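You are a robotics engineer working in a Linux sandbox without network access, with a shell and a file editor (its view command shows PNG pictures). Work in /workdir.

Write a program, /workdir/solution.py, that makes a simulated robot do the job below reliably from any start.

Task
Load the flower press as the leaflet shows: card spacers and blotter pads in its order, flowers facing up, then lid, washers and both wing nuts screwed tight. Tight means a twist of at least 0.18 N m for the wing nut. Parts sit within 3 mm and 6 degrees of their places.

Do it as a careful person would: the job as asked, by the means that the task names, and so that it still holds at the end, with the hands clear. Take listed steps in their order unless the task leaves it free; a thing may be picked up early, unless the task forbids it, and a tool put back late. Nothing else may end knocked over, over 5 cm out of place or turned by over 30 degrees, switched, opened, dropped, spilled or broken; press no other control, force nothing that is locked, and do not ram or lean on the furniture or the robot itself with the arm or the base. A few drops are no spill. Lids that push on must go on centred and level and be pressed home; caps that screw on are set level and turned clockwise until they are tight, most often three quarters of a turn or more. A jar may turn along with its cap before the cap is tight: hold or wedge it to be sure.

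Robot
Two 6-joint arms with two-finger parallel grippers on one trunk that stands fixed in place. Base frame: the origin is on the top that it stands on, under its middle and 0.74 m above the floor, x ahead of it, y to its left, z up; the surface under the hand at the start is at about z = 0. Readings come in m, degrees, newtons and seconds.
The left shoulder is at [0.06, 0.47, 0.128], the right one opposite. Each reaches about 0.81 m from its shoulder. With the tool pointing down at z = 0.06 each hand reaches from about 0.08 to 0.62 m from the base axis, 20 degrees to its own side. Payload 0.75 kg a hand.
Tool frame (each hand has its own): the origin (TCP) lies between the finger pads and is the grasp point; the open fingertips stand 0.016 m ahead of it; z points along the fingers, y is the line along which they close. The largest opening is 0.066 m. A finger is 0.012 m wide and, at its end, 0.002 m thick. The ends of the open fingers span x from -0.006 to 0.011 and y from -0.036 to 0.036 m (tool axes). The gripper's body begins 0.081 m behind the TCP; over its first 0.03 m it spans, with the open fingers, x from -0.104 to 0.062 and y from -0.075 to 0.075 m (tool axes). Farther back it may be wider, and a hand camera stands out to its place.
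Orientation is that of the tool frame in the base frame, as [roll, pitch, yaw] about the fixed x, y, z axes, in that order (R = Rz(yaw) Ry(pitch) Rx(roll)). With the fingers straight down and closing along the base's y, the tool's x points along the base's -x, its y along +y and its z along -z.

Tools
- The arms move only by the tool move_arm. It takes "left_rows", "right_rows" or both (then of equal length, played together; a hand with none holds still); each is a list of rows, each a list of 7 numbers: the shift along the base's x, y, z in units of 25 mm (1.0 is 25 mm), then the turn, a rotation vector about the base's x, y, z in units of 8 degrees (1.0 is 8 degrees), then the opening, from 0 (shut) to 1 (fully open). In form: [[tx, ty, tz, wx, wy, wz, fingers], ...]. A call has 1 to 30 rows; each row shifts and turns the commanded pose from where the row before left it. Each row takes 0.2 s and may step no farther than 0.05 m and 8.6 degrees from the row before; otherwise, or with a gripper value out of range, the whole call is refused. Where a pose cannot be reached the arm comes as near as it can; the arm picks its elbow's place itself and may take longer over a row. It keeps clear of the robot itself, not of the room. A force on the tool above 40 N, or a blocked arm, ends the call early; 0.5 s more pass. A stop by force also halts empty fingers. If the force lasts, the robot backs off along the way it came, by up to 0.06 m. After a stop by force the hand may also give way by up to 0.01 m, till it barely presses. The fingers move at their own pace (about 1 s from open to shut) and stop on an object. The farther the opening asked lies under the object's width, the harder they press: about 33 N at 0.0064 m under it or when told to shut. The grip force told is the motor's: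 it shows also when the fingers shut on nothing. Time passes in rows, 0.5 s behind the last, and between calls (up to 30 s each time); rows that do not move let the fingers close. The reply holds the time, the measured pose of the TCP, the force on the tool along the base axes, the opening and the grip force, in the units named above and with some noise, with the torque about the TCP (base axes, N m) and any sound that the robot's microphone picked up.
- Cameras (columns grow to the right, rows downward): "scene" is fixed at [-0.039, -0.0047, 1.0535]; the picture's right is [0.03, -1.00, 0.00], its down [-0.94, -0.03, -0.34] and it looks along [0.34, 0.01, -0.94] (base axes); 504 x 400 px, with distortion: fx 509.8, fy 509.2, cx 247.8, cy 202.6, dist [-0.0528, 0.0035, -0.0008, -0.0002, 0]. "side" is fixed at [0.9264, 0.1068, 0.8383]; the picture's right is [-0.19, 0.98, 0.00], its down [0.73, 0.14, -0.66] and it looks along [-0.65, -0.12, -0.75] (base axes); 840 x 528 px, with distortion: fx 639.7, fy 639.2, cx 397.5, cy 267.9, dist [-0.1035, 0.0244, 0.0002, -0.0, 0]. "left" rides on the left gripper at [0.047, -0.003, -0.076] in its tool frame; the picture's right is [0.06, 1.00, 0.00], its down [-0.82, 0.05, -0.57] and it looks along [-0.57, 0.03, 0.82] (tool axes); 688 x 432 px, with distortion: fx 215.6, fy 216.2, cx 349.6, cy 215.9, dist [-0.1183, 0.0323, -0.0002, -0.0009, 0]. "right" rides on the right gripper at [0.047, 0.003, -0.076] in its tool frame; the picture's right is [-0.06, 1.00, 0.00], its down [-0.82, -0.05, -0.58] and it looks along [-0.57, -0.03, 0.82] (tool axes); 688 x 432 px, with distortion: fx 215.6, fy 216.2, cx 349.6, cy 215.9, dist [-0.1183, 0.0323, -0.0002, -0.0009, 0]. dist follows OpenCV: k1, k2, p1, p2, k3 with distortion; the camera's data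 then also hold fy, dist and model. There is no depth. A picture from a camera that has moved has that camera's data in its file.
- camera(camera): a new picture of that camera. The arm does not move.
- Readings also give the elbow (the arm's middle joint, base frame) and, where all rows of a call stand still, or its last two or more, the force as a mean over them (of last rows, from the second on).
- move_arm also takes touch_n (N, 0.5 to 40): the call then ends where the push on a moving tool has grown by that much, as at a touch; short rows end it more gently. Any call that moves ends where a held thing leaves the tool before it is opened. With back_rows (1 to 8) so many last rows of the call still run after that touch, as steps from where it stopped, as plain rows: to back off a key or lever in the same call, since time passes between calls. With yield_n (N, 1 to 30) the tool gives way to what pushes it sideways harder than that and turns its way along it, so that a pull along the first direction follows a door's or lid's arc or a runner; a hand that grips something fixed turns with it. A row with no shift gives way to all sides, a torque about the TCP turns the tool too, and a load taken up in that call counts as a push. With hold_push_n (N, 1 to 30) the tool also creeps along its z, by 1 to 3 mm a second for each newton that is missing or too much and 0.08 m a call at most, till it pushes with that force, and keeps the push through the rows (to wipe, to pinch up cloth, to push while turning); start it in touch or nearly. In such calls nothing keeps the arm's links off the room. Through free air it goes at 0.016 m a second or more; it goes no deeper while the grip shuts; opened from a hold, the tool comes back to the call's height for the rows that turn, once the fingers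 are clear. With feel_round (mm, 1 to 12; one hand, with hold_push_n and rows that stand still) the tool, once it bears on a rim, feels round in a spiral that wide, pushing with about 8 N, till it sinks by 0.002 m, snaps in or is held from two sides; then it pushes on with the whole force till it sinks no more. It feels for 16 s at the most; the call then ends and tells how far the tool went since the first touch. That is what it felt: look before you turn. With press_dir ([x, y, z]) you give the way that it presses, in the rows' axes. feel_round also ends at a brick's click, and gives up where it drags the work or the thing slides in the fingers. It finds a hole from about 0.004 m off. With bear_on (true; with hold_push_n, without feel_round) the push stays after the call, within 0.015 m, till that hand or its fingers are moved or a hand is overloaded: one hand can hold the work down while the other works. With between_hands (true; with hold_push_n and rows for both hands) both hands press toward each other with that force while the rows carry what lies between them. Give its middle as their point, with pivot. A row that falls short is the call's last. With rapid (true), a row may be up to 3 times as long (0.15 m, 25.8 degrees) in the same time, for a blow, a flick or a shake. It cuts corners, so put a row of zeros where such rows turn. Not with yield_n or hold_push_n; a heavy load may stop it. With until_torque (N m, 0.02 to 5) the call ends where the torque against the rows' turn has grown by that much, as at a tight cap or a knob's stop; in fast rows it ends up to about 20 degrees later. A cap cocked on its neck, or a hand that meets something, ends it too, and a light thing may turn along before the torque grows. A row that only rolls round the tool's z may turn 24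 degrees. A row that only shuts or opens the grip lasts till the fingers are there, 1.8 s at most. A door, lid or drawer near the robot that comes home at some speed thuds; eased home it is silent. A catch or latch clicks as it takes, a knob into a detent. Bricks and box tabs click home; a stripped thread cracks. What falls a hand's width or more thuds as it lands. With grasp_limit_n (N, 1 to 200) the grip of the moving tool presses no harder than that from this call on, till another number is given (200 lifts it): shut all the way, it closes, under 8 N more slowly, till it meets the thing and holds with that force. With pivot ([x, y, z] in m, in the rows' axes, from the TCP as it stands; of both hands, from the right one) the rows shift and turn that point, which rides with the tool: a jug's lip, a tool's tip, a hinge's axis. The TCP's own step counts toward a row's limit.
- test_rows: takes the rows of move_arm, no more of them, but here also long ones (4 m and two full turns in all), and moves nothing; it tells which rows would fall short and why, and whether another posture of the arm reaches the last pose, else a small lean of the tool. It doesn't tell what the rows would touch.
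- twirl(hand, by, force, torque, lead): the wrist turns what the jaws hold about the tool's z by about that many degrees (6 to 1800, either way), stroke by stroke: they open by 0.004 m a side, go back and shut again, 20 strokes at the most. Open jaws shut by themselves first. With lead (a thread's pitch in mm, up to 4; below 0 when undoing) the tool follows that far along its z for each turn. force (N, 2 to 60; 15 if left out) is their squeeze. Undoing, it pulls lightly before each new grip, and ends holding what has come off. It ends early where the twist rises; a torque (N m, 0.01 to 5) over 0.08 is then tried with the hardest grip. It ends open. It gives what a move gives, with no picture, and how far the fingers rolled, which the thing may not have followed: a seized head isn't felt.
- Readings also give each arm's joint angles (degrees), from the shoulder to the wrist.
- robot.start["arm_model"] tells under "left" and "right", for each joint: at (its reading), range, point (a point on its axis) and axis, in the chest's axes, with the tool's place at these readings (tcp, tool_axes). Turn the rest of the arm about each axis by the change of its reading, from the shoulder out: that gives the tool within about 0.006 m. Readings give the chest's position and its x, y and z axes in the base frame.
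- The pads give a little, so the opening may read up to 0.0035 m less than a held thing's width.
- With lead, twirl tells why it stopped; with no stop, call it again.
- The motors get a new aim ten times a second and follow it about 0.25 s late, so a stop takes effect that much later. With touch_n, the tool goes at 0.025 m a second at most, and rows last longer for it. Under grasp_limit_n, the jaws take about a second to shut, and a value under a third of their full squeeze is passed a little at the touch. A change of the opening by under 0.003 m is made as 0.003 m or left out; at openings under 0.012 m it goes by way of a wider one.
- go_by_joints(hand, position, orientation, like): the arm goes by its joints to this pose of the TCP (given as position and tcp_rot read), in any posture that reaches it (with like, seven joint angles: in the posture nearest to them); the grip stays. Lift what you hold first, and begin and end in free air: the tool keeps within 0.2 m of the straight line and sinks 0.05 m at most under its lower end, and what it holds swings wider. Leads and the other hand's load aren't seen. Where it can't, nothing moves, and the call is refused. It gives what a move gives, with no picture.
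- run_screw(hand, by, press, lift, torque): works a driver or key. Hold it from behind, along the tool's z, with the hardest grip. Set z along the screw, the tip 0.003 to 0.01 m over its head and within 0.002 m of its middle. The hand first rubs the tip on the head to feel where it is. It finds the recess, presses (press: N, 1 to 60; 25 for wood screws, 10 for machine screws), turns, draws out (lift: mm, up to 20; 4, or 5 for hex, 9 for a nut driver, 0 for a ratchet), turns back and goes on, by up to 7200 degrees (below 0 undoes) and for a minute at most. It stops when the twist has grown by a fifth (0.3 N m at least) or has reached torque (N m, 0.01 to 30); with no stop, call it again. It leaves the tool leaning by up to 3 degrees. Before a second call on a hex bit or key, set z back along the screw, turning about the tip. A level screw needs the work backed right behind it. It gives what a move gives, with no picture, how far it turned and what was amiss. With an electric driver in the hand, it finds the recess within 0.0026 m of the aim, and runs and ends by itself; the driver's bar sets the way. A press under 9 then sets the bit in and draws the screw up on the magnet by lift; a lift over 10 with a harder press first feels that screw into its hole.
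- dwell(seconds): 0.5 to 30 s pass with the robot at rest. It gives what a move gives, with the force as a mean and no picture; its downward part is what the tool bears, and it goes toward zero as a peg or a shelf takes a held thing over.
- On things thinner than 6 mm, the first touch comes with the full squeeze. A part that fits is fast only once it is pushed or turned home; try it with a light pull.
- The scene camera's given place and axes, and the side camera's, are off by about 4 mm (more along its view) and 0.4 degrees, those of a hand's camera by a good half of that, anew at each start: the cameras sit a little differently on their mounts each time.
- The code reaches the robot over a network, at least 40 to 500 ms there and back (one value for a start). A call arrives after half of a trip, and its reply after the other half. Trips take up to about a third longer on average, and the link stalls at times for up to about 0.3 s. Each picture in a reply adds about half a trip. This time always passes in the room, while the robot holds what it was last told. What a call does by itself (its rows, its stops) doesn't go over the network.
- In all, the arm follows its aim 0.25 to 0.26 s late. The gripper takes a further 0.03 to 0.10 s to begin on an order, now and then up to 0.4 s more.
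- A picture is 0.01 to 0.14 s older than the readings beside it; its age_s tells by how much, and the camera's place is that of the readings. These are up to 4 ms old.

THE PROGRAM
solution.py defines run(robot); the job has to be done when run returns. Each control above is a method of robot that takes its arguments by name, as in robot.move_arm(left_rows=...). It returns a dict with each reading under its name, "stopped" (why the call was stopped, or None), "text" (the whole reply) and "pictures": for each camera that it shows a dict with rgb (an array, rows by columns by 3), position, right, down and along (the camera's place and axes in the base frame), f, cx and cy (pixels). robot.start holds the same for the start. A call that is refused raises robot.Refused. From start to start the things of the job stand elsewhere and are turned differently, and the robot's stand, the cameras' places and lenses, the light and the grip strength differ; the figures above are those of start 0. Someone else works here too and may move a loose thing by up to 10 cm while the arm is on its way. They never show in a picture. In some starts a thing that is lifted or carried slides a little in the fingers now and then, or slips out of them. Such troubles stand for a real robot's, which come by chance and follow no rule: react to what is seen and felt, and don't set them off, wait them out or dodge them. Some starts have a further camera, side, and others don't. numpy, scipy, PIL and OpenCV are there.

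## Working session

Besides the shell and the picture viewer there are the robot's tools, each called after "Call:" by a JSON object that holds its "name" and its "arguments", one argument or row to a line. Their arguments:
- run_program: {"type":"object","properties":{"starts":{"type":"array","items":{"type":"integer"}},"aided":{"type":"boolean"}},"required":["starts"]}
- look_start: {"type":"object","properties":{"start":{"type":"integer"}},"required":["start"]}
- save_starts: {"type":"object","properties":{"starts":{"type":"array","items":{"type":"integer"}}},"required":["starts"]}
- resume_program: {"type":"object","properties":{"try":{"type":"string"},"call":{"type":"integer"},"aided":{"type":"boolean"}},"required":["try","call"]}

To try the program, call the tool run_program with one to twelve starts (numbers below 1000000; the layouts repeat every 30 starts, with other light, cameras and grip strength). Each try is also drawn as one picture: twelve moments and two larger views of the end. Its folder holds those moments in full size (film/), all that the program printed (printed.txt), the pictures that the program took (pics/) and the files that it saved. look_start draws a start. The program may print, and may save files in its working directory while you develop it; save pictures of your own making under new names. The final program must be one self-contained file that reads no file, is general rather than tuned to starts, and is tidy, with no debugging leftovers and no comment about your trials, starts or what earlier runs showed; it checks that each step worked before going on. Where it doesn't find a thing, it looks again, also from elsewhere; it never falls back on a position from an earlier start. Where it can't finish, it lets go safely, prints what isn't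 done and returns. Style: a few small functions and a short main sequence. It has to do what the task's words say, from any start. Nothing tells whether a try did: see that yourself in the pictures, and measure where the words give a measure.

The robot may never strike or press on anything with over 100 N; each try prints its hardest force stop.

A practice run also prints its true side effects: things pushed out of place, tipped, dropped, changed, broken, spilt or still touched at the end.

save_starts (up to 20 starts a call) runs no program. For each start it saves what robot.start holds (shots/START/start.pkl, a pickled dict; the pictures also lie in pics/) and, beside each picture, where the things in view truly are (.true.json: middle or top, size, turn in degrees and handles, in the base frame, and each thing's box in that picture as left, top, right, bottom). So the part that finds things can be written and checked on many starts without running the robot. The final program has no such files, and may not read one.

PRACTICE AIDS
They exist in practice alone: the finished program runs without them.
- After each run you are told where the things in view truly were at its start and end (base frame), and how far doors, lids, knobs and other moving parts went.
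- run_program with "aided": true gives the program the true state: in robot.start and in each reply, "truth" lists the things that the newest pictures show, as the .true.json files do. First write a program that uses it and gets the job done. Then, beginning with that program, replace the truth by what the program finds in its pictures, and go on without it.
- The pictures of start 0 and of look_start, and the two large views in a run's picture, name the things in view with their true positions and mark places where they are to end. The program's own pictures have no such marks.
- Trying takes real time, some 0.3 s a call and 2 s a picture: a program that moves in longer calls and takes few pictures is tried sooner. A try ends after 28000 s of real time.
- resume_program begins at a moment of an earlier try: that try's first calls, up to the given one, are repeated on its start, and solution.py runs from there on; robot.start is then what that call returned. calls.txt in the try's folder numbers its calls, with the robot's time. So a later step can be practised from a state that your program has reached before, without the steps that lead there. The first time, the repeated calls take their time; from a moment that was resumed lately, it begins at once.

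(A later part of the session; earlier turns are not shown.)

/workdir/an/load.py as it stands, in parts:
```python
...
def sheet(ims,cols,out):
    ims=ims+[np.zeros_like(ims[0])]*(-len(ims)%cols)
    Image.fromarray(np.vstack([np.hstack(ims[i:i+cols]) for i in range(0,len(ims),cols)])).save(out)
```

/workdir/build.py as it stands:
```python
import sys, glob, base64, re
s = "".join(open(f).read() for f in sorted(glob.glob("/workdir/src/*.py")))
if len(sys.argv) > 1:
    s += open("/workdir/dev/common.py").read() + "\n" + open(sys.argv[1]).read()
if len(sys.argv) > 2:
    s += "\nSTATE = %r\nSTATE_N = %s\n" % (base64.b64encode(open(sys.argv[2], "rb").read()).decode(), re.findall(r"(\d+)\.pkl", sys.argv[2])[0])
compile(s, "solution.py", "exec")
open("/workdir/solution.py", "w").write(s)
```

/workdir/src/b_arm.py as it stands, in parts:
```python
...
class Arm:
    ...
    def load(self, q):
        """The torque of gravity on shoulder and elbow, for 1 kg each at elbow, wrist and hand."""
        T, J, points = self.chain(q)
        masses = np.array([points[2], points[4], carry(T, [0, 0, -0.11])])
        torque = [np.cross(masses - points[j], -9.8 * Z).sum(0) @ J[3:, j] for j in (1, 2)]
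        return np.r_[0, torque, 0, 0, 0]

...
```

```bash
cd /workdir; cat src/e_room.py src/f_nutsee.py src/g_washers.py
```

```text
# ---------------------------------------------------------------- room for the hand

def board_pose(world):
    return world.stack[0].pose @ pose(BOARD_AHEAD * X)


def ground(world, point):
    """The height of the stack, the board or the table, whichever is under the point."""
    for T, size, top in ((world.studs.pose, PLATE_SIZE, world.top()), (board_pose(world), BOARD_SIZE, BOARD_TOP)):
        if np.all(np.abs(carry(inverse(T), point)[:2]) < np.array(size) / 2):
            return top
    return 0.0


def obstacles(world, nuts, wanted=None):
    """What stands on the table, as rounded blocks: pose, half width and length, radius, height."""
    board, press = board_pose(world), world.studs.pose
    blocks = [(pose(), (2, 2), 0, 0.0), (board, np.array(BOARD_SIZE) / 2, 0, BOARD_TOP),
              (press, np.array(PLATE_SIZE) / 2, 0.001, world.top()), (pose(), (0, 0), 0.045, 1.0)]
    for side in (-1, 1):
        blocks += [(board @ pose(side * y * Y), (BOARD_SIZE[0] / 2, 0.004), 0, RACK_TOP) for y in RAILS_AT]
        blocks += [(board @ pose([0.08, side * 0.044, 0]), (0.072, 0.004), 0, RACK_TOP)]
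        blocks += [(board @ pose([0.03, side * 0.147, 0]), (0, 0), 0.008, RACK_TOP)]
        blocks += [(press @ pose(side * 0.082 * Y), (0.034, 0.012), 0, RACK_TOP + 0.002)]
        radius, rise = (0.017, 0.01) if side in world.fastened else (0.004, 0)
        blocks += [(pose(world.stud(side)), (0, 0), radius, STUD_TOP + rise)]
    for part in world.present:
        if part.kind in NAMES and part not in (wanted, *world.stack):
            half = (0, 0) if part.kind == "washer" else np.array(PLATE_SIZE) / 2
            blocks += [(part.pose, half, WASHER_RADIUS * (part.kind == "washer"), part.pose[2, 3])]
    for arm in world.arms:
        blocks += [(pose(arm.points[0]), (0, 0), 0.055, 0.2), (pose(arm.points[0]), (0, 0), 0.095, 0.025)]
    return blocks + [(pose(place), (0, 0), 0.017, place[2] + 0.008) for place in nuts]


def hand_points(opening):
    """Points on the fingers, the gripper's body and its camera."""
    fingers = [[PAD_MIDDLE + a * (0.0055 + 0.3 * d), b * min(opening / 2 + c * (0.002 + 0.45 * d), 0.075), FINGERTIP - d]
               for d in np.arange(0, 0.1, 0.004) for a in (-1, 0, 1) for b in (-1, 1) for c in (0, 1)]
    body = [[x, y, z] for x in np.linspace(-0.104, 0.062, 17) for y in np.linspace(-0.075, 0.075, 16)
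            for z in (-0.081, -0.111)]
    camera = [[x, y, z] for x, z in ((0.045, -0.07), (0.066, -0.062), (0.073, -0.072), (0.08, -0.083))
              for y in np.linspace(-0.022, 0.022, 5)]
    return np.array(fingers + body + camera)


def clear(blocks, T, points):
    """Whether the hand's points keep off the blocks; the fingertips alone may touch a top."""
    margins = 0.06 * (FINGERTIP - points[:, 2])
    points = carry(T, points)
    for where, half, radius, top in blocks:
        beside = np.linalg.norm(np.maximum(np.abs(carry(inverse(where), points)[:, :2]) - half, 0), axis=1)
        if np.any((beside < radius + margins + 0.002) & (points[:, 2] < top + margins - 0.0015)):
            return False
    return True

# ---------------------------------------------------------------- wing nuts in pictures

def nut_pieces():
    """The corners of the hub and of both wings. The frame lies in the hub's base, x along the wings."""
    hub = np.vstack([Part.circle(0, radius, 1, 14)[0] + height * Z for radius, height in HUB])
    wing = np.array([[x, y, z] for x, z in WING for y in (-WING_HALF, WING_HALF)])
    return [hub, wing, wing * [-1, 1, 1]]


NUT_PIECES = nut_pieces()
NUT_POINTS = np.vstack(NUT_PIECES)


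def brass(colour):
    """How surely each colour is that of brass, which pales where it is bright."""
    red, blue, bright = np.moveaxis(colour, -1, 0)
    return np.clip((-blue - 1.2 * red - 0.28) / 0.2, 0, 1) * (red > np.where(bright > 0.6, -0.06, 0.16))


class Silhouette:
    """The brass in a picture round a place, to be compared with a nut's outline."""

    def __init__(self, view, place, radius=0.028):
        self.view = view
        middle, distance = view.pixels(place), np.linalg.norm(view.pose[:3, 3] - place)
        self.scale = view.focal[0] / distance * 0.001
        steps = np.arange(-radius, radius, 0.001) * 1000 * self.scale
        grid = np.stack(np.meshgrid(steps, steps), -1) + middle
        seen = view.sample(cv2.GaussianBlur(brass(view.colour), (0, 0), 0.4 * self.scale), grid)
        seen = cv2.morphologyEx(seen, cv2.MORPH_CLOSE, disc(1))
        solid = binary_fill_holes(seen > 0.5)
        seen[cv2.erode(solid.astype(np.uint8), disc(1)) > 0] = 1
        keep = view.sample(view.hidden, grid, 1) == 0
        keep &= np.linalg.norm(grid - middle, axis=2) < radius * 1000 * self.scale
        bright = view.sample(view.colour, grid)[..., 2]
        keep &= solid | (bright < max(np.percentile(bright, 70), 0.4) + 0.15)
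        self.grid, self.seen = grid[keep].astype(np.float32), seen[keep]

    def drawn(self, T, blur=0.35):
        distance = np.full(len(self.grid), 1e3, np.float32)
        for piece in NUT_PIECES:
            hull = cv2.convexHull(self.view.pixels(carry(T, piece)).astype(np.float32))[:, 0]
            normals = unit((np.roll(hull, -1, 0) - hull)[:, ::-1] * np.float32([1, -1]))
            distance = np.minimum(distance, (self.grid @ normals.T - (hull * normals).sum(1)).max(1))
        return 0.5 - 0.5 * np.tanh(distance / (2 * blur * self.scale))

    def overlap(self, T):
        drawn = self.drawn(T)
        return np.minimum(drawn, self.seen).sum() / max(np.maximum(drawn, self.seen).sum(), 30)


def fit_nut(silhouettes, guess, spread, level=None, axes=np.eye(3)):
    """The nut's pose near guess; spread tells how far its middle may shift and turn along the axes."""
    middle = pose(carry(guess, NUT_MIDDLE), axes)

    def moved(x):
        T = middle @ twist(x * spread) @ inverse(middle) @ guess
        return T if level is None else shifted(T, (level + x[2] * spread[2] - carry(T, NUT_POINTS)[:, 2].min()) * Z)

    def errors(x, blur):
        return np.concatenate([x] + [s.drawn(moved(x), blur) - s.seen for s in silhouettes])

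    x = np.zeros(6)
    for blur in (1.0, 0.35):
        x = least_squares(lambda y: errors(y - 10, blur), x + 10, diff_step=0.003, max_nfev=8, xtol=1e-3).x - 10
    return moved(x), np.mean([s.overlap(moved(x)) for s in silhouettes])


def resting_nut(place, yaw, tilt, roll):
    """A nut with its middle over place, lying on the level of place."""
    T = turn(Z, yaw) @ turn(X, tilt) @ turn(Z, roll)
    lowest = carry(T, NUT_POINTS)[:, 2].min()
    return shifted(T, place - np.r_[carry(T, NUT_MIDDLE)[:2], lowest])


def press_corners(world, height):
    """The corners of the stack at this height."""
    x, y = np.array(PLATE_SIZE) / 2 + 0.001
    return carry(at_height(world.studs.pose, height), [[x, y, 0], [-x, y, 0], [-x, -y, 0], [x, -y, 0]])


def hide_kit(world, view):
    """Hide what might pass for brass: the pads, the sides of the stack, the nuts on the studs."""
    before, top = view.hidden, press_corners(world, world.top())
    view.hide(np.r_[top, press_corners(world, BOARD_TOP)])
    lid = cv2.fillConvexPoly(np.zeros_like(before), np.clip(view.pixels(top), -3000, 3000).astype(np.int32), 1)
    view.hidden = np.where(lid, before, view.hidden)
    for part in world.present:
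        if part not in world.stack and part.kind not in ("studs", "washer"):
            view.hide(carry(part.pose, part.points))
    for side in world.fastened:
        view.hide(Part.circle(0, 0.017, 1, 12)[0] + world.stud(side) + 0.005 * Z)


def brass_spots(world, view):
    """The places of brass patches that have a nut's size, with the patches' areas."""
    mask = cv2.morphologyEx(((brass(view.colour) > 0.5) & (view.hidden == 0)).astype(np.uint8), cv2.MORPH_CLOSE, disc(2))
    _, _, stats, middles = cv2.connectedComponentsWithStats(mask)
    eye, spots = view.pose[:3, 3], []
    for area, middle in zip(stats[1:, 4], middles[1:]):
        ray, right, down = view.rays(middle + [[0, 0], [1, 0], [0, 1]])
        for level in (world.top(), BOARD_TOP, 0.0):
            distance = (level + 0.007 - eye[2]) / min(ray[2], -0.01)
            place = eye + distance * ray
            if ground(world, place) >= level:
                break
        area = area * np.linalg.norm(np.cross(right - ray, down - ray)) * distance ** 2
        ahead = place[0] - world.middle[0]
        if ray[2] < -0.5 and 1e-4 < area < 9e-4 and -0.3 < ahead < 0.2 and abs(place[1]) < 0.6:
            spots.append((place, area))
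    return spots


def locate_nut(world, views, place, known=None):
    """The pose of the nut that best explains the brass round place, and how well."""
    place = np.r_[place[:2], ground(world, place)]
    silhouettes = [Silhouette(view, place + 0.007 * Z) for view in views]
    guesses = [resting_nut(place, yaw, *rest) for rest in NUT_RESTS for yaw in range(0, 360, 20)]
    guesses = [centred(T, silhouettes[-1]) for T in guesses]
    guesses = sorted(guesses, key=lambda T: -sum(s.overlap(T) for s in silhouettes))[:4]
    guesses = guesses if known is None else [known] + guesses[:3]
    spread = np.array([0.004, 0.004, 0.0003, 0.05, 0.05, 0.3])
    nut, fit = max((fit_nut(silhouettes, T, spread, place[2]) for T in guesses), key=lambda found: found[1])
    if slant(nut) < 12:
        nut, fit = fit_nut(silhouettes, resting_nut(np.r_[carry(nut, NUT_MIDDLE)[:2], place[2]], heading(nut[:3, 0]), 0, 0),
                           spread * [1, 1, 1, 0.05, 0.05, 1], place[2])
    return nut, fit


def centred(T, silhouette):
    """The nut, shifted level until its outline's middle is that of the brass."""
    view, drawn = silhouette.view, silhouette.drawn(T)
    near = silhouette.drawn(T, 8.0) > 0.25
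    rays = view.rays([weights @ silhouette.grid / (weights.sum() + 1e-6) for weights in (drawn, silhouette.seen * near)])
    points = rays * (carry(T, NUT_MIDDLE)[2] - view.pose[2, 3]) / rays[:, 2:]
    return shifted(T, np.clip(points[1] - points[0], -0.01, 0.01))

# ---------------------------------------------------------------- washers

def set_on_stud(world, arm, side, attitude, depth):
    """Bring the held washer or nut down on a stud till it has sunk by depth; attitude() turns the tool."""
    held = arm.held

    def goal(rise):
        T = pose(rotation=attitude()[:3, :3])
        return shifted(T, world.stud(side) + rise * Z - carry(T @ held.frame(), held.bottom * Z))

    def error():
        return world.stud(side) - carry(held.pose(), held.bottom * Z)

    travel(arm, shifted(goal(0.015), -0.025 * unit(attitude()[:3, 0] * [1, 1, 0])))
    check_hold(world, arm)
    arm.go(goal(0.012), speed=0.05)
    check_hold(world, arm)
    hover, touch = goal(0.003), goal(-depth - 0.002)
    for _ in range(5):
        arm.peck(hover)
        log("hover", error() * 1e3)
        if np.linalg.norm(error()[:2]) < 0.0007 and abs(error()[2] + 0.003) < 0.0015:
            break
    arm.go(touch, speed=0.012, learn=0)
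    for attempt in range(12):
        log("peck", error() * 1e3, arm.force)
        if error()[2] > depth - 0.0015:
            return
        offset = 0.0008 * (attempt > 1) * np.array([np.cos(2.4 * attempt), np.sin(2.4 * attempt), 0])
        arm.peck(shifted(touch, offset), rise=depth + 0.007, touching=True)
    raise Failed("the stud is not to be hit")


def stack_washer(world, side):
    """Put a washer on the stud at this side."""
    height = world.top() + THICKNESS["washer"]

    def place():
        return at_height(pose(world.stud(side)), height)

    def level():
        tip = twist(np.r_[0, 0, 0, np.cross(arm.held.pose()[:3, 2], Z)])
        return facing(tip @ arm.tool(), 90 * arm.side)

    part = min(find(world, "washer"), key=lambda part: np.linalg.norm(part.pose[:3, 3] - place()[:3, 3]))
    if not sits_at(part, place()):
        arm = pick(world, [world.arm(side), world.arm(-side)], part, place())
        set_on_stud(world, arm, side, level, 0.004)
        arm.go(shifted(arm.tool(), (height + 0.005 - arm.held.pose()[2, 3]) * Z), speed=0.02, learn=0)
        let_go(arm, 0.04)
        world.renew_studs(height)
        part = world.add(Part("washer", place(), height))
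        confirm(world, arm, part)
    log("placed washer", gap(part.pose, place()) * 1e3)
    world.stack.append(part)
```

```bash
cd /workdir; cat src/h_nuts.py src/i_screw.py src/z_main.py dev/common.py dev/full.py
```

```text
# ---------------------------------------------------------------- setting the nuts upright

def roughness(off, lean, toward):
    """How unsure a grasp is that is turned off the wing tips and leans toward a side of the hand."""
    return (abs(wrap(off, 90)) / 18 + 0.3 * (off % 180 == 0) + lean / 10
            + lean * abs(np.sin(np.radians(toward))) / 3)


ROUGH_GRASPS = sorted(((quarter + off, lean, toward) for quarter in range(0, 360, 90) for off in (0, -20, 20, 45)
                       for lean in (0, 8, 15, 22, 30) for toward in (0, 180, 30, 150, -30, -150)[:6 if lean else 1]),
                      key=lambda grasp: roughness(*grasp))


class HeldNut(Held):
    """A wing nut between the fingers."""

    def __init__(self, arm, where):
        self.arm, self.origin = arm, arm.tool()
        self.relative, self.bottom = inverse(arm.camera()) @ where, 0.0

    def measure(self, view):
        guess, axes = view.pose @ self.relative, self.arm.tool(view.q)[:3, :3]
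        seen = [Silhouette(view, carry(guess, NUT_MIDDLE))]
        best, fit = fit_nut(seen, guess, np.r_[0.002, 0.001, 0.0001, 0.004, 0.004, 0.1], axes=axes)
        log("in hand", fit, gap(best, guess) * 1e3)
        if fit < 0.8:
            pivot = pose(carry(guess, NUT_GRIP), axes)
            guesses = [pivot @ turn(Y, swing) @ turn(Z, spin) @ inverse(pivot) @ guess
                       for swing in range(-100, 101, 20) for spin in range(-45, 46, 15)]
            for T in sorted(guesses, key=lambda T: -seen[0].overlap(T))[:3]:
                other, other_fit = fit_nut(seen, T, np.r_[0.004, 0.002, 0.001, 0.2, 0.2, 0.2], axes=axes)
                log("in hand, wider", other_fit, gap(other, guess) * 1e3)
                if other_fit > fit + 0.04:
                    best, fit = other, other_fit
        if fit > 0.65:
            self.relative = inverse(view.pose) @ best
        view.hide(carry(view.pose @ self.relative, NUT_POINTS))
        return fit > 0.65


def look_for_nuts(world, arm):
    """Take a picture and note where it shows loose nuts."""
    view = world.look(arm)
    hide_kit(world, view)
    for place, area in brass_spots(world, view):
        others = [known for known in world.nuts if np.linalg.norm(known[:2] - place[:2]) > 0.018]
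        if area > 2e-4 or len(others) == len(world.nuts):
            world.nuts = others + [place]
    log("nuts", [p * 1e3 for p in world.nuts])
    return view


def nuts_apart_from(world, place):
    return [other for other in world.nuts if np.linalg.norm(other[:2] - place[:2]) > 0.018]


def seek_nuts(world):
    """Look from one place after another till the loose nuts are known, or at least one."""
    for lookouts in (NUT_LOOKOUTS[:2], NUT_LOOKOUTS[2:]):
        for arm, lookout in product((world.busy, world.arm(-world.busy.side)), lookouts):
            if len(world.nuts) + len(world.fastened) < 2 and visit(world, arm, lookout):
                look_for_nuts(world, arm)
    if not world.nuts:
        raise Failed("no wing nut is to be seen")


def next_nut(world, side):
    """The place of the nut to be used next: one on the lid, else the one nearest to this side."""
    seek_nuts(world)
    return max(world.nuts, key=lambda place: (place[2] > world.top(), place[1] * side))


def nut_grasps(arm, nut, level):
    """Tool poses on a nut, best first: by the wing tips so that it can be set upright, or anyhow."""
    wings, grip = nut[:3, 0], carry(nut, NUT_GRIP)
    yaw = heading(wings) + 90
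    tips = np.array([[PAD_MIDDLE + x, y, FINGERTIP] for x in (-0.0055, 0.0055) for y in (-0.02, 0.02)])

    def lowered(T):
        T = T @ pose([-0.001, 0, 0.002 - FINGERTIP])
        return shifted(T, (level - carry(T, tips)[:, 2].min()) * Z)

    if slant(nut) < 20:
        yaw = heading(grip - arm.points[0]) + 60
        yaw += wrap(heading(wings) + 90 - yaw, 180)
        for flip in (0, 180):
            yield downward(grip, yaw + flip) @ pose([-0.001, 0, 0.007 - FINGERTIP])
    else:
        yaw += 180 * (abs(wrap(yaw - heading(nut[:3, 2]))) > 90)
        rise = np.degrees(np.arcsin(wings[2])) * np.sign(wings @ downward(grip, yaw)[:3, 1])
        for lean in np.arange(np.clip(slant(nut) - 90, 0, 20), slant(nut) - 108, -4):
            yield lowered(downward(grip, yaw, 0) @ turn(X, np.clip(rise, -15, 15) - rise) @ turn(Y, lean))
    for off, lean, toward in ROUGH_GRASPS:
        T = turn(carry(turn(Z, yaw + off + toward), Y), lean) @ downward((0, 0, 0), yaw + off)
        T[:3, 3] = carry(nut, NUT_GRIP if off % 180 == 0 else 0.006 * Z)
        across = carry(inverse(T) @ nut, NUT_POINTS)[:, 1]
        yield lowered(T @ pose((across.max() + across.min()) / 2 * Y))


def nut_grasp(world, arm, nut):
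    """The best grasp that the hand has room and reach for, with the opening for it."""
    middle = carry(nut, NUT_MIDDLE)
    blocks = obstacles(world, nuts_apart_from(world, middle))
    for T in nut_grasps(arm, nut, ground(world, middle)):
        opening = np.ptp(carry(inverse(T) @ nut, NUT_POINTS)[:, 1]) + 0.009
        if clear(blocks, T, hand_points(opening)) and arm.reaches(at_height(T, TRAVEL), T):
            return T, opening
    raise Failed("there is no room to grasp a wing nut")


def lookout_on(arm, place):
    """A pose from which the hand's camera looks down on place."""
    away = unit((np.array([0.33, 0.25 * arm.side, 0]) - place) * [1, 1, 0])
    for distance, tilt in ((0.0, 10), (0.03, 16), (0.06, 22), (0.09, 22)):
        for yaw in (0, 50, -50):
            T = downward(np.r_[place[:2], TRAVEL + 0.005] + distance * away, heading(away) + yaw, tilt)
            q = arm.solve(T)
            if q is not None and q[2] < np.radians(140):
                return T
    raise Failed(f"the {arm.name} hand cannot look at {place.round(3)}")


def pick_nut(world, arm, place):
    """Take the nut that lies at about this place."""
    take_turn(world, arm)
    world.nuts = nuts_apart_from(world, place)
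    travel(arm, lookout_on(arm, place), opening=FULL_OPENING)
    views, nut = [look_for_nuts(world, arm)], None
    near = [other for other in world.nuts if np.linalg.norm(other[:2] - place[:2]) < 0.03]
    if not near:
        raise Failed("the wing nut is not where it was")
    place = min(near, key=lambda other: np.linalg.norm(other - place))
    for height in (0.04, 0.014, None):
        nut, fit = locate_nut(world, views, place, nut)
        place = carry(nut, NUT_MIDDLE)
        log("nut", place * 1e3, "tilt", slant(nut), "axis", heading(nut[:3, 2]), "roll", np.degrees(np.arcsin(nut[2, 0])), "fit", fit, nutz())
        if fit < (0.6 if len(views) > 1 else 0.4):
            raise Failed("the wing nut cannot be made out")
        grasp, opening = nut_grasp(world, arm, nut)
        if height:
            travel(arm, shifted(grasp, height * Z), opening=opening, speed=0.12)
            views.append(look_for_nuts(world, arm))
    log("grasp yaw", heading(grasp[:3, 1]) - 90, "lean", 180 - slant(grasp), "opening", opening)
    travel(arm, shifted(grasp, 0.006 * Z), opening=opening, speed=0.06)
    arm.settle(shifted(grasp, 0.006 * Z), within=(0.0012, 0.001, 1.0), tries=4)
    arm.go(shifted(grasp, -0.0015 * (slant(nut) > 20) * Z), speed=0.03, learn=0)
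    arm.grip(0.0)
    log("gripped nut", arm.width, gap(grasp, arm.tool()) * 1e3, arm.force)
    offset = carry(inverse(arm.tool()), carry(grasp, [0, 0, FINGERTIP]))[1]
    arm.held = HeldNut(arm, shifted(nut, -offset * arm.tool()[:3, 1]))
    world.nuts = nuts_apart_from(world, place)
    arm.go(shifted(arm.tool(), 0.02 * Z), at_height(arm.tool(), TRAVEL), speed=0.1, learn=0)
    check_hold(world, arm)
    log("holding", untwist(arm.held.frame())[:3] * 1e3, "tilt", 180 - slant(arm.held.frame()), nutz())


def over(held, rotation, spot):
    """The tool's pose with this rotation at which the held nut hangs just above spot."""
    nut = rotation @ held.frame()
    lowest = np.r_[carry(nut, NUT_MIDDLE)[:2], carry(nut, NUT_POINTS)[:, 2].min() - 0.001]
    return shifted(rotation, spot - lowest)


def lid_poses(world, arm, side):
    """Tool poses that set the held nut on the lid, so nearly upright that it falls on its base."""
    wings, _, axis = arm.held.frame()[:3, :3].T
    upright = np.degrees(np.arctan2(axis[0], -axis[2]))
    if abs(upright) > 30 and (abs(wings[1]) < 0.9 or arm.width < NUT_SPAN - 0.006):
        return
    places = side * np.array([0.03, 0.022, 0.01, -0.025])
    tilts = np.clip(upright, -76, 66) - np.sign(upright) * np.arange(0, 15, 4)
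    for along, tilt, yaw in product(places, tilts, (90, 40, 30, 50, 105)):
        spot = carry(at_height(world.studs.pose, world.top()), along * Y)
        T = over(arm.held, downward((0, 0, 0), -(yaw + 180 * (tilt > 0)) * arm.side, tilt), spot)
        if slant(T @ arm.held.frame()) < 32:
            yield T


def table_poses(world, arm):
    """Tool poses that lay the held nut on the open table, its wings toward the hand that is to take it."""
    taker = -arm.side if arm.side in world.fastened else arm.side
    places = (0.20, 0.13, 0.27) if taker == arm.side else (0.04, 0.0, -0.03)
    for direction, y in product((90, 45, 135, 0, -90), places):
        spot = np.array([world.middle[0] + BOARD_AHEAD - BOARD_SIZE[0] / 2 - 0.045, y * taker, 0])
        turned = turn(Z, direction * taker - heading(arm.held.pose()[:3, 2]))
        if all(np.linalg.norm(other[:2] - spot[:2]) > 0.06 for other in world.nuts):
            yield over(arm.held, turned @ pose(rotation=arm.tool()[:3, :3]), spot)


def set_nut_down(world, arm, side):
    """Set the held nut upright on the lid, or else lay it where it is easier to take."""
    opening = min(arm.width + 0.012, FULL_OPENING)
    blocks, points = obstacles(world, world.nuts), np.r_[hand_points(opening), hand_points(arm.width)]
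    for T in [*lid_poses(world, arm, side), *table_poses(world, arm)]:
        above = at_height(T, TRAVEL + 0.0007 * (180 - slant(T)))
        if clear(blocks, shifted(T, 0.002 * Z), points) and arm.reaches(above, T):
            break
    else:
        raise Failed("there is no room to put a wing nut down")
    spot = carry(T @ arm.held.frame(), NUT_MIDDLE) * [1, 1, 0]
    spot[2] = ground(world, spot)
    log("set down", spot * 1e3, "lean", 180 - slant(T), "nut", slant(T @ arm.held.frame()), np.degrees(arm.solve(T)))
    arm.go(above, speed=0.17)
    check_hold(world, arm)
    T = over(arm.held, pose(rotation=T[:3, :3]), spot)
    arm.go(shifted(T, 0.008 * Z), speed=0.08)
    arm.settle(shifted(T, 0.008 * Z), within=(0.002, 0.001, 1.5), tries=3)
    arm.go(shifted(T, -0.002 * Z), speed=0.02, learn=0)
    log("down", gap(T, arm.tool()) * 1e3, arm.force, slant(arm.held.pose()))
    world.nuts.append(spot + 0.007 * Z)
    let_go(arm, opening, above[2, 3])

# ---------------------------------------------------------------- screwing

def is_upright(arm):
    """Whether the nut is held by its wing tips with its axis along the fingers."""
    frame = arm.held.frame()
    return slant(frame) > 174 and abs(frame[1, 0]) > 0.95 and arm.width > NUT_SPAN - 0.004


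def start_nut(world, side):
    """Get a nut upright into this side's hand, by way of the lid, and turn it on to the thread."""
    own = world.arm(side)
    for _ in range(5):
        place = next_nut(world, side)
        arm = own if own.distance(place) < (0.56 if place[2] > world.top() else 0.53) else world.arm(-side)
        pick_nut(world, arm, place)
        if arm is own and is_upright(arm):
            yaw = heading(world.stud(side) - arm.points[0]) + 150
            set_on_stud(world, arm, side, lambda: downward((0, 0, 0), yaw), 0.0025)
            if not is_upright(arm):
                raise Failed("the wing nut has slid in the fingers")
            arm.held = None
            world.fastened.append(side)
            arm.roll(300, 15, 0.0)
            arm.grip(WIDE)
            return
        set_nut_down(world, arm, side)
    raise Failed("the wing nut does not come upright")


def nut_on_stud(world, arm, side):
    """The pose of the nut on this stud, seen from above it and, if need be, from other sides."""
    axis = world.stud(side)
    for yaw in (0, 60, -60):
        T = downward(axis + 0.04 * Z, heading(axis - arm.points[0]) + yaw)
        travel(arm, T, opening=WIDE, speed=0.1)
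        seen = Silhouette(world.look(arm), axis + 0.004 * Z)
        guesses = [pose(axis - depth * Z) @ turn(Z, spin) for depth in (0.002, 0.006, 0.01) for spin in range(0, 180, 15)]
        nut, fit = fit_nut([seen], max(guesses, key=seen.overlap), np.r_[0.0005, 0.0005, 0.003, 0.01, 0.01, 0.3])
        log("on stud", (nut[:3, 3] - axis) * 1e3, heading(nut[:3, 0]), "fit", fit, nutz())
        if fit > 0.7:
            return nut
    world.fastened.remove(side)
    raise Failed("the wing nut has come off the stud")


def straddle(world, arm, side, nut):
    """Bring the open fingers down on either side of the wings; where the tool is to stay."""
    place = np.r_[world.stud(side)[:2], nut[2, 3] + 0.005 + FINGERTIP]
    yaw = heading(place - arm.points[0]) + 30
    goal = downward(place, yaw + wrap(heading(nut[:3, 0]) - yaw, 180))
    arm.go(shifted(goal, 0.008 * Z), opening=WIDE, speed=0.05)
    arm.settle(goal, within=(0.0015, 0.0015, 1.0))
    arm.lead = np.zeros(6)
    arm.follow([arm.q])
    return place


def swing_back(arm, place):
    """Open the fingers and take them back behind the wings."""
    arm.roll(-180 - WING_PLAY, 22, WIDE, shift=0.5 * (place - arm.tool()[:3, 3]))


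def run_down(world, arm, place):
    """Push the wings round, half a turn a stroke, till the nut resists; the wrist's idle torque.

    The fingers do not clamp the nut, so they cannot lift the press out of its holders.
    """
    idle = [WRIST_FRICTION]
    for _ in range(17):
        if arm.roll(WRIST_END - np.degrees(arm.q[5]), 22, NARROW, until_torque=0.1):
            log("seat", len(idle), np.degrees(arm.q[5]), (place - arm.tool()[:3, 3]) * 1e3, np.array(idle))
            return np.mean(idle)
        idle.append(arm.torque[2])
        place[2] = max(place[2] - PITCH / 2, world.top() + THICKNESS["washer"] + 0.005 + FINGERTIP)
        log("stroke", (place - arm.tool()[:3, 3]) * 1e3, arm.width, arm.torque)
        swing_back(arm, place)
    raise Failed("the wing nut does not come to its seat")


def draw_tight(arm, place, idle):
    """Turn on in small steps till the torque stays well above what counts as tight."""
    torques = [0.0]
    for _ in range(30):
        if np.degrees(arm.q[5]) > WRIST_END - 4:
            swing_back(arm, place)
        arm.roll(7, 4, NARROW)
        torques.append(arm.torque[2] - idle)
        if min(torques[-2:]) > TIGHT + 0.08:
            log("tight", np.array(torques))
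            arm.roll(-20, 10, NARROW)
            return np.mean(torques[-2:])
    log("not tight", np.array(torques))
    raise Failed("the wing nut does not get tight")


def fasten_nut(world, side):
    """Screw a wing nut tight on the stud at this side."""
    arm, seat = world.arm(side), world.top() + THICKNESS["washer"]
    if side not in world.fastened:
        start_nut(world, side)
    take_turn(world, arm)
    world.renew_studs(seat)
    place = straddle(world, arm, side, nut_on_stud(world, arm, side))
    torque = draw_tight(arm, place, run_down(world, arm, place))
    let_go(arm, WIDE)
    arm.resync()
    world.renew_studs(seat)
    if nut_on_stud(world, arm, side)[2, 3] > seat + 0.0035:
        raise Failed("the wing nut binds above its seat")
    print(f"The {arm.name} wing nut is tight at about {torque:.2f} N m.")


def nut_order(world):
    """The sides in the order in which they get their nuts.

    A hand sets a nut upright from its own end of the press, which has to be free for that.
    So the side that may need the other hand's help comes first.
    """
    seek_nuts(world)
    first = 1 if sum(place[1] for place in world.nuts) < 0 else -1
    return first, -first

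# ---------------------------------------------------------------- the job

def back_off(world, arm):
    """After a setback: put back what the hand holds, open and lift it, and look round."""
    arm.rest()
    if arm.held and arm.width > EMPTY:
        travel(arm, shifted(arm.held.origin, 0.003 * Z), speed=0.1, learn=0)
    arm.held = None
    if arm.width > EMPTY:
        arm.grip(min(arm.width + 0.012, FULL_OPENING))
    for height in (0.16, 0.14, TRAVEL):
        if arm.solve(at_height(arm.tool(), height), arm.q) is not None:
            arm.go(at_height(arm.tool(), height), speed=0.1, learn=0)
            break
    arm.resync()
    arm.grip(FULL_OPENING)
    if sum(part.kind == "washer" for part in world.stack) < 2:
        world.look(arm, search=True)
    else:
        look_for_nuts(world, arm)


def persist(world, step, *arguments):
    """Do a step of the job, anew after each setback."""
    for _ in range(TRIES):
        try:
            return step(world, *arguments)
        except (Failed, world.robot.Refused) as trouble:
            log("SETBACK", step.__name__, arguments, trouble)
            reason = trouble
            back_off(world, world.busy)
    raise reason


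def load_press(world):
    persist(world, find_press)
    for kind in ORDER:
        persist(world, stack_plate, kind)
    for side in (world.busy.side, -world.busy.side):
        persist(world, stack_washer, side)
    for side in persist(world, nut_order):
        persist(world, fasten_nut, side)


def run(robot):
    world = World(robot)
    try:
        for arm in world.arms:
            arm.resync()
        load_press(world)
        print("The press is loaded and screwed tight.")
    except (Failed, robot.Refused) as trouble:
        print(f"Not finished: {trouble}.")
    for arm in world.arms:
        park(arm)

# ---- development only
import pickle, time, base64, zlib, traceback
np.set_printoptions(precision=2, suppress=True, linewidth=200)
NOW = {"t": 0.0, "truth": {}, "n": 0}
def log(*a):
    NOW.setdefault("log", []).append(" ".join(map(str, ["[%d %.0f]" % (NOW["n"], NOW["t"]), *[("%.4g" % x if isinstance(x, float) else x) for x in a]])))
class Spy:
    def __init__(self, robot):
        self.robot, self.start, self.Refused, self.calls = robot, robot.start, robot.Refused, []
        NOW["truth"] = robot.start.get("truth")
    def __getattr__(self, name):
        def call(**k):
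            r = getattr(self.robot, name)(**k)
            NOW["n"] += 1
            NOW["t"] = r.get("time", NOW["t"])
            if r.get("truth"): NOW["truth"] = r["truth"]
            if r["stopped"]: log("STOP", name, r["stopped"])
            for key in r:
                if "sound" in key or "heard" in key: log("SOUND", r[key])
            NOW["reply"] = r
            self.calls.append((name, k, {a: b for a, b in r.items() if a != "pictures"}))
            return r
        return call
def truth(name):
    return [t for t in NOW["truth"] or [] if t["name"] == name]
def compare(world):
    out = []
    for p in world.present:
        c = carry(p.pose, [0, 0, -p.thickness / 2])
        ts = [t for t in NOW["all"] if t["name"] != "flower press board"]
        t = min(ts, key=lambda t: np.linalg.norm(np.array(t["centre"][:2]) - c[:2]))
        out.append("%s%s" % (p.kind[:2], np.round((c - t["centre"]) * 1e3, 1)[:2]))
    log(len(out), " ".join(out))
def checkpoint(world, name):
    robots = world.robot
    world.robot = None
    for a in world.arms: a.robot = None
    classes = lambda o: o
    try:
        open("state_%s_%d.pkl" % (name, NOW["n"]), "wb").write(zlib.compress(pickle.dumps(flatten(world))))
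    finally:
        world.robot = robots
        for a in world.arms: a.robot = robots
def flatten(o, memo=None):
    memo = {} if memo is None else memo
    if type(o).__module__ not in ("builtins", "numpy") and hasattr(o, "__dict__") and not isinstance(o, np.ndarray):
        if id(o) not in memo:
            memo[id(o)] = d = {"__c": type(o).__name__}
            d.update({k: flatten(v, memo) for k, v in o.__dict__.items() if k not in ("found", "residuals", "covariance")})
        return memo[id(o)]
    if isinstance(o, (list, tuple)): return type(o)(flatten(x, memo) for x in o)
    return o
def inflate(o, memo=None):
    memo = {} if memo is None else memo
    if isinstance(o, dict) and "__c" in o:
        if id(o) not in memo:
            c = globals()[o["__c"]]
            memo[id(o)] = x = c.__new__(c)
            x.__dict__.update({k: inflate(v, memo) for k, v in o.items() if k != "__c"})
        return memo[id(o)]
    if isinstance(o, (list, tuple)): return type(o)(inflate(x, memo) for x in o)
    return o
def restore(robot):
    world = inflate(pickle.loads(zlib.decompress(base64.b64decode(STATE))))
    world.robot = robot
    for a in world.arms: a.robot = robot
    world.adjust(1)
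    world.__dict__.setdefault("nuts", []); world.__dict__.setdefault("fastened", [])
    NOW["n"] = STATE_N
    return world
_look = World.look
def look(self, arm, search=False, **k):
    t = time.process_time()
    view = _look(self, arm, search, **k)
    NOW.setdefault("views", []).append((NOW["n"], arm.name, view.q, view.pose, view.board))
    if VERBOSE: log("look", arm.name, " ".join("%s:%.2f/%.0f" % (p.kind[:2], s.matched, s.misfit) for p, s in view.seen.items()), "%.1fs" % (time.process_time() - t))
    return view
World.look = look
VERBOSE = False
_persist = persist
def persist(world, step, *a):
    if step.__name__ != "stack_plate" or a[0] in ("yellow", "lid") or len(world.stack) == 1: checkpoint(world, step.__name__ + "_".join(map(str, a)))
    log("STEP", step.__name__, a)
    return _persist(world, step, *a)
job = run
def run(robot):
    robot = Spy(robot)
    NOW["all"] = NOW["truth"]
    try:
        main(robot)
    except Exception:
        log(traceback.format_exc()); print(traceback.format_exc().splitlines()[-1])
    open("log.txt", "w").write("\n".join(NOW["log"]) + "\n")
    pickle.dump((robot.calls, NOW.get("views"), {k: v for k, v in robot.start.items() if k != "pictures"}), open("calls.pkl", "wb"))
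def nutz():
    return [(x["centre"], x["yaw"], x["tilt"]) for x in truth("wing nut")]
def main(robot):
    job(robot)
```

```bash
cd /workdir; ls runs | tail -15; for r in runs/020_*; do echo "== $r"; grep -E "SETBACK|STEP" $r/log.txt | cut -c1-150 | awk '{ if ($3=="STEP") {s=$4" "$5} else {print} }' | head -14; done; cat an/load.py an/calls.py an/survey.py an/disc.py
```

```text
015_start2
016_start2
017_start2
018_start2
019_start2
020_start14
020_start17
020_start21
020_start27
020_start3
020_start4
020_start5
020_start6
020_start8
020_start9
== runs/020_start14
[367 532] SETBACK stack_washer (1,) the left hand has lost its hold
[388 565] SETBACK stack_washer (1,) the left hand has lost its hold
[412 603] SETBACK stack_washer (1,) the left hand has lost its hold
[580 982] SETBACK fasten_nut (-1,) stopped in row 4 (right hand): the held thing left the tool
[606 1024] SETBACK fasten_nut (-1,) stopped in row 4 (right hand): the held thing left the tool
[755 1313] SETBACK fasten_nut (1,) the left arm has no room to move there
[761 1320] SETBACK fasten_nut (1,) the left hand cannot reach [0.28 0.12 0.12]
[767 1325] SETBACK fasten_nut (1,) the left hand cannot reach [0.28 0.12 0.12]
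[773 1331] SETBACK fasten_nut (1,) the left hand cannot reach [0.28 0.12 0.12]
[779 1337] SETBACK fasten_nut (1,) the left hand cannot reach [0.28 0.12 0.12]
[785 1342] SETBACK fasten_nut (1,) the left hand cannot reach [0.28 0.12 0.12]
== runs/020_start17
[359 530] SETBACK stack_washer (-1,) the right hand has lost its hold
[466 728] SETBACK fasten_nut (1,) the wing nut is not where it was
[567 942] SETBACK fasten_nut (1,) the left arm has no room to move there
[573 948] SETBACK fasten_nut (1,) the left hand cannot reach [0.28 0.01 0.12]
[579 954] SETBACK fasten_nut (1,) the left hand cannot reach [0.28 0.01 0.12]
[585 959] SETBACK fasten_nut (1,) the left hand cannot reach [0.28 0.01 0.12]
[591 965] SETBACK fasten_nut (1,) the left hand cannot reach [0.28 0.01 0.12]
== runs/020_start21
[226 370] SETBACK stack_plate ('card',) the card spacer does not go over the studs
[234 388] SETBACK stack_plate ('card',) there is no room to grasp the card spacer
[240 425] SETBACK stack_plate ('card',) there is no room to grasp the card spacer
[246 433] SETBACK stack_plate ('card',) there is no room to grasp the card spacer
[252 470] SETBACK stack_plate ('card',) there is no room to grasp the card spacer
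[258 507] SETBACK stack_plate ('card',) there is no room to grasp the card spacer
== runs/020_start27
[284 517] SETBACK stack_plate ('card',) stopped in row 7 (left hand): the held thing left the tool
[419 779] SETBACK fasten_nut (-1,) stopped in row 5 (right hand): the held thing left the tool
[542 1118] SETBACK fasten_nut (-1,) stopped in row 4 (right hand): the held thing left the tool
[562 1153] SETBACK fasten_nut (-1,) stopped in row 5 (right hand): the held thing left the tool
[581 1185] SETBACK fasten_nut (-1,) stopped in row 4 (right hand): the held thing left the tool
[627 1272] SETBACK fasten_nut (-1,) the wing nut does not get tight
[751 1549] SETBACK fasten_nut (1,) the left arm has no room to move there
[757 1556] SETBACK fasten_nut (1,) the left hand cannot reach [0.29 0.07 0.12]
[763 1564] SETBACK fasten_nut (1,) the left hand cannot reach [0.29 0.07 0.12]
[769 1572] SETBACK fasten_nut (1,) the left hand cannot reach [0.29 0.07 0.12]
[775 1579] SETBACK fasten_nut (1,) the left hand cannot reach [0.29 0.07 0.12]
[781 1587] SETBACK fasten_nut (1,) the left hand cannot reach [0.29 0.07 0.12]
== runs/020_start3
[76 127] SETBACK stack_plate ('pink',) the pink blotter pad is not where it should be
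[83 136] SETBACK stack_plate ('pink',) there is no room to grasp the pink blotter pad
[127 255] SETBACK stack_plate ('pink',) no pink blotter pad is to be seen
[228 426] SETBACK stack_plate ('blue',) the left hand has lost its hold
[299 512] SETBACK stack_plate ('blue',) the blue blotter pad does not go over the studs
[411 685] SETBACK stack_plate ('card',) the card spacer is not where it should be
[542 902] SETBACK stack_washer (-1,) the right hand has lost its hold
[553 922] SETBACK stack_washer (-1,) the washer is not where it should be
[576 973] SETBACK stack_washer (-1,) the left hand cannot reach [ 0.33 -0.14  0.11]
[609 1047] SETBACK stack_washer (1,) there is no room to grasp the washer
[621 1102] SETBACK stack_washer (1,) the washer is not where it should be
[631 1121] SETBACK stack_washer (1,) the washer is not where it should be
[638 1129] SETBACK stack_washer (1,) there is no room to grasp the washer
[651 1158] SETBACK stack_washer (1,) the washer is not where it should be
== runs/020_start4
[316 489] SETBACK stack_plate ('lid',) stopped in row 5 (right hand): the held thing left the tool
[375 578] SETBACK stack_washer (-1,) the washer is not where it should be
[399 627] SETBACK stack_washer (-1,) the left hand cannot reach [ 0.34 -0.12  0.1 ]
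[469 770] SETBACK stack_washer (1,) the right hand has lost its hold
[493 818] SETBACK stack_washer (1,) the right hand has lost its hold
[510 863] SETBACK stack_washer (1,) the fingers have missed the washer
[529 899] SETBACK stack_washer (1,) the right hand has lost its hold
[550 940] SETBACK stack_washer (1,) the right hand has lost its hold
[574 986] SETBACK stack_washer (1,) the right hand has lost its hold
== runs/020_start5
[409 651] SETBACK fasten_nut (1,) stopped in row 5 (right hand): the held thing left the tool
[547 955] SETBACK fasten_nut (1,) the wing nut does not come upright
[695 1254] SETBACK fasten_nut (1,) the wing nut does not come upright
[838 1531] SETBACK fasten_nut (1,) the wing nut does not come upright
[983 1808] SETBACK fasten_nut (1,) the wing nut does not come upright
[1131 2094] SETBACK fasten_nut (1,) the wing nut does not come upright
== runs/020_start6
[107 154] SETBACK stack_plate ('pink',) the pink blotter pad is not where it should be
[292 443] SETBACK stack_plate ('yellow',) the yellow blotter pad is not where it should be
[375 596] SETBACK stack_plate ('yellow',) the yellow blotter pad is not where it should be
[461 819] SETBACK stack_plate ('yellow',) no yellow blotter pad is to be seen
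[516 975] SETBACK stack_plate ('yellow',) the right arm has no room to move there
== runs/020_start8
[74 146] SETBACK find_press () no press base is to be seen
[146 278] SETBACK stack_plate ('pink',) there is no room to grasp the pink blotter pad
[192 407] SETBACK stack_plate ('pink',) no pink blotter pad is to be seen
[237 511] SETBACK stack_plate ('pink',) no pink blotter pad is to be seen
[282 629] SETBACK stack_plate ('pink',) no pink blotter pad is to be seen
[327 759] SETBACK stack_plate ('pink',) no pink blotter pad is to be seen
[372 908] SETBACK stack_plate ('pink',) no pink blotter pad is to be seen
== runs/020_start9
[330 627] SETBACK stack_washer (-1,) the right hand has lost its hold
[526 1093] SETBACK fasten_nut (1,) the wing nut does not come upright
[669 1432] SETBACK fasten_nut (1,) the wing nut does not come upright
[811 1768] SETBACK fasten_nut (1,) the wing nut does not come upright
[952 2108] SETBACK fasten_nut (1,) the wing nut does not come upright
[1095 2447] SETBACK fasten_nut (1,) the wing nut does not come upright
[1234 2804] SETBACK fasten_nut (1,) the wing nut does not come upright
import pickle,sys,glob,json,zlib
from PIL import Image
exec(open('/workdir/solution.py').read())
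def picture(f):
    d=json.load(open(f[:-4]+'.json')); d['rgb']=np.array(Image.open(f).convert('RGB')); return d
def load_state(f):
    w=inflate(pickle.loads(zlib.decompress(open(f,'rb').read()))); w.adjust(1); return w
def load_views(run,w):
    calls,views,start=pickle.load(open(run+'/calls.pkl','rb'))
    files=[f for f in sorted(glob.glob(run+'/pics/*.png')) if not f.split('/')[-1].startswith('000') and ('left' in f or 'right' in f)]
    files=files[-len(views):]
    for f,(n,name,q,P,b) in zip(files,views):
        a=[a for a in w.arms if a.name==name][0]; a.q=q
        v=View(picture(f),a); v.file=f; v.n=n
        yield v
def cut(v,c,half,scale,draw=()):
    M=np.array([[scale,0,(half-c[0])*scale],[0,scale,(half-c[1])*scale]],float)
    im=cv2.warpAffine(v.image.astype(np.uint8),M,(2*half*scale,)*2,flags=cv2.INTER_CUBIC)
    for pts,col in draw:
        for p in np.reshape(pts,(-1,2)): cv2.circle(im,tuple(np.round(M@np.r_[p,1]).astype(int).tolist()),1,col,-1)
    cv2.putText(im,v.file.split('/')[-1][:5] if hasattr(v,'file') else '',(2,10),0,.35,(255,255,0))
    return im
def sheet(ims,cols,out):
    ims=ims+[np.zeros_like(ims[0])]*(-len(ims)%cols)
    Image.fromarray(np.vstack([np.hstack(ims[i:i+cols]) for i in range(0,len(ims),cols)])).save(out)
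import pickle,sys,numpy as np
np.set_printoptions(precision=3,suppress=True,linewidth=200)
calls,_,_=pickle.load(open(sys.argv[1]+'/calls.pkl','rb'))
n0=int(sys.argv[2]); a,b=int(sys.argv[3]),int(sys.argv[4]); h=sys.argv[5]
for i,(n,k,r) in enumerate(calls):
    if a<=i+n0+1<=b:
        print(i+n0+1,n,len(k.get(h+'_rows',[])),r.get('time'),r.get(h+'_position'),r.get(h+'_joint angles'),r.get(h+'_width'),r.get(h+'_force'),r.get(h+'_torque'),r['stopped'])
        if len(sys.argv)>6: print('    ',[l for l in r['text'].splitlines() if not l.startswith(('left','right','time','chest'))])
exec(open('/workdir/an/load.py').read())
class R:
    def __init__(s,run):
        s.calls,s.views,s.start=pickle.load(open(run+'/calls.pkl','rb'))
        s.start['pictures']={n:picture(f'{run}/pics/000_{n}.png') for n in ('left','right')}
        s.files=[f for f in sorted(glob.glob(run+'/pics/*.png'),key=lambda f:int(f.split('/')[-1].split('_')[0])) if not f.split('/')[-1].startswith('000')]
    def camera(s,camera): return {'pictures':{camera:picture(s.file)}}
def replay(run,count=12,verbose=False):
    r=R(run); w=World(r); Arm.rest=lambda s:None; views=[]
    for f,(n,name,q,P,b) in list(zip(r.files,r.views))[:count]:
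        a=w.arms[name=='right']; a.q=q; r.file=f
        v=w.look(a,search=True); v.file=f; views.append(v)
        if verbose: print(f[-13:],v.board,' '.join('%s:%.2f/%.0f'%(p.kind[:2],s.matched,s.misfit) for p,s in v.seen.items()))
    return r,w,views
def report(r,w):
    ts=[t for t in r.start['truth'] if 'board' not in t['name']]; out=[]
    for p in w.present:
        c=carry(p.pose,[0,0,-p.thickness/2]); t=min(ts,key=lambda t:np.linalg.norm(np.array(t['centre'][:2])-c[:2]))
        out.append('%s%.0f'%(p.kind[:2],1e3*np.linalg.norm((c-t['centre'])[:2])))
    return '%d '%len(out)+' '.join(sorted(out))
if __name__=='__main__':
    for run in sys.argv[2:]:
        r,w,views=replay(run,verbose=sys.argv[1]=='v'); print(run,report(r,w))
__name__='x'; exec(open('/workdir/an/survey.py').read())
from collections import Counter
ims=[];tot=Counter()
for run in sys.argv[1:]:
    r=R(run); w=World(r)
    for f,name,P,poses in pickle.load(open(run+'/posed.pkl','rb')):
        v=View(picture(f),w.arms[name=='right']); v.pose=P; v.file=f
        found=list(filter(None,[sight_patch(v,g) for g in find_parts(v)]))
        for s in found:
            if not any(k==s.part.kind and np.linalg.norm(T[:3,3]-s.part.pose[:3,3])<.025 for k,T in poses):
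                print('FALSE',f[9:],s.part.kind,s.part.pose[:3,3],np.array(s.shares)); tot['false']+=1
                ims.append(cut(v,v.pixels(s.part.pose[:3,3]),100,1,[(v.pixels(carry(s.part.pose,s.part.points)),(0,255,255))]))
        for k,T in poses:
            s=Sighting(v,Part(k,T),inverse(P)@T,np.r_[[.002]*3,[.006]*3],(8,5,3,2))
            if s.in_sight>.7 and unit(P[:3,3]-T[:3,3])[2]>.65:
                d=any(x.part.kind==k and np.linalg.norm(T[:3,3]-x.part.pose[:3,3])<.025 for x in found)
                tot[k]+=1; tot[k+' d']+=d; tot[k+' t']+=s.matched>.7
                if not d or s.matched<=.7:
                    if k in('base','lid','yellow') or s.matched<=.7:
                        print('MISS',f[9:],k,d,np.array(s.shares),wooden_kind(v,P@s.relative) if k in('base','lid') else '')
                        ims.append(cut(v,v.pixels(T[:3,3]),100,1,[(v.pixels(carry(P@s.relative,s.part.points))[::3],(255,0,0))]))
print({k:(tot[k],int(tot[k+' d']),int(tot[k+' t'])) for k in STOCK},tot['false'])
if ims: sheet(ims[:24],6,'/workdir/m.png')
```

```bash
cd /workdir; python3 build.py dev/full.py; python3 - <<'E'
exec(open('/workdir/an/load.py').read())
fs=sorted(glob.glob('runs/020_start8/pics/*.png'))
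fs=[f for f in fs if not f.split('/')[-1].startswith('000')][:12]
print(fs)
ims=[np.array(Image.open(f).convert('RGB').resize((516,324))) for f in fs]
sheet(ims,3,'m.png')
E
cat runs/020_start8/*.json 2>/dev/null | head -5; ls runs/020_start8 | head -30
```

```text
['runs/020_start8/pics/007_left.png', 'runs/020_start8/pics/011_left.png', 'runs/020_start8/pics/014_left.png', 'runs/020_start8/pics/019_left.png', 'runs/020_start8/pics/023_left.png', 'runs/020_start8/pics/027_left.png', 'runs/020_start8/pics/032_right.png', 'runs/020_start8/pics/036_right.png', 'runs/020_start8/pics/039_right.png', 'runs/020_start8/pics/044_right.png', 'runs/020_start8/pics/048_left.png', 'runs/020_start8/pics/052_left.png']
calls.pkl
calls.txt
film
film.png
log.txt
pics
posed.pkl
printed.txt
solution.py
state_find_press_2.pkl
state_stack_platecard_119.pkl
```

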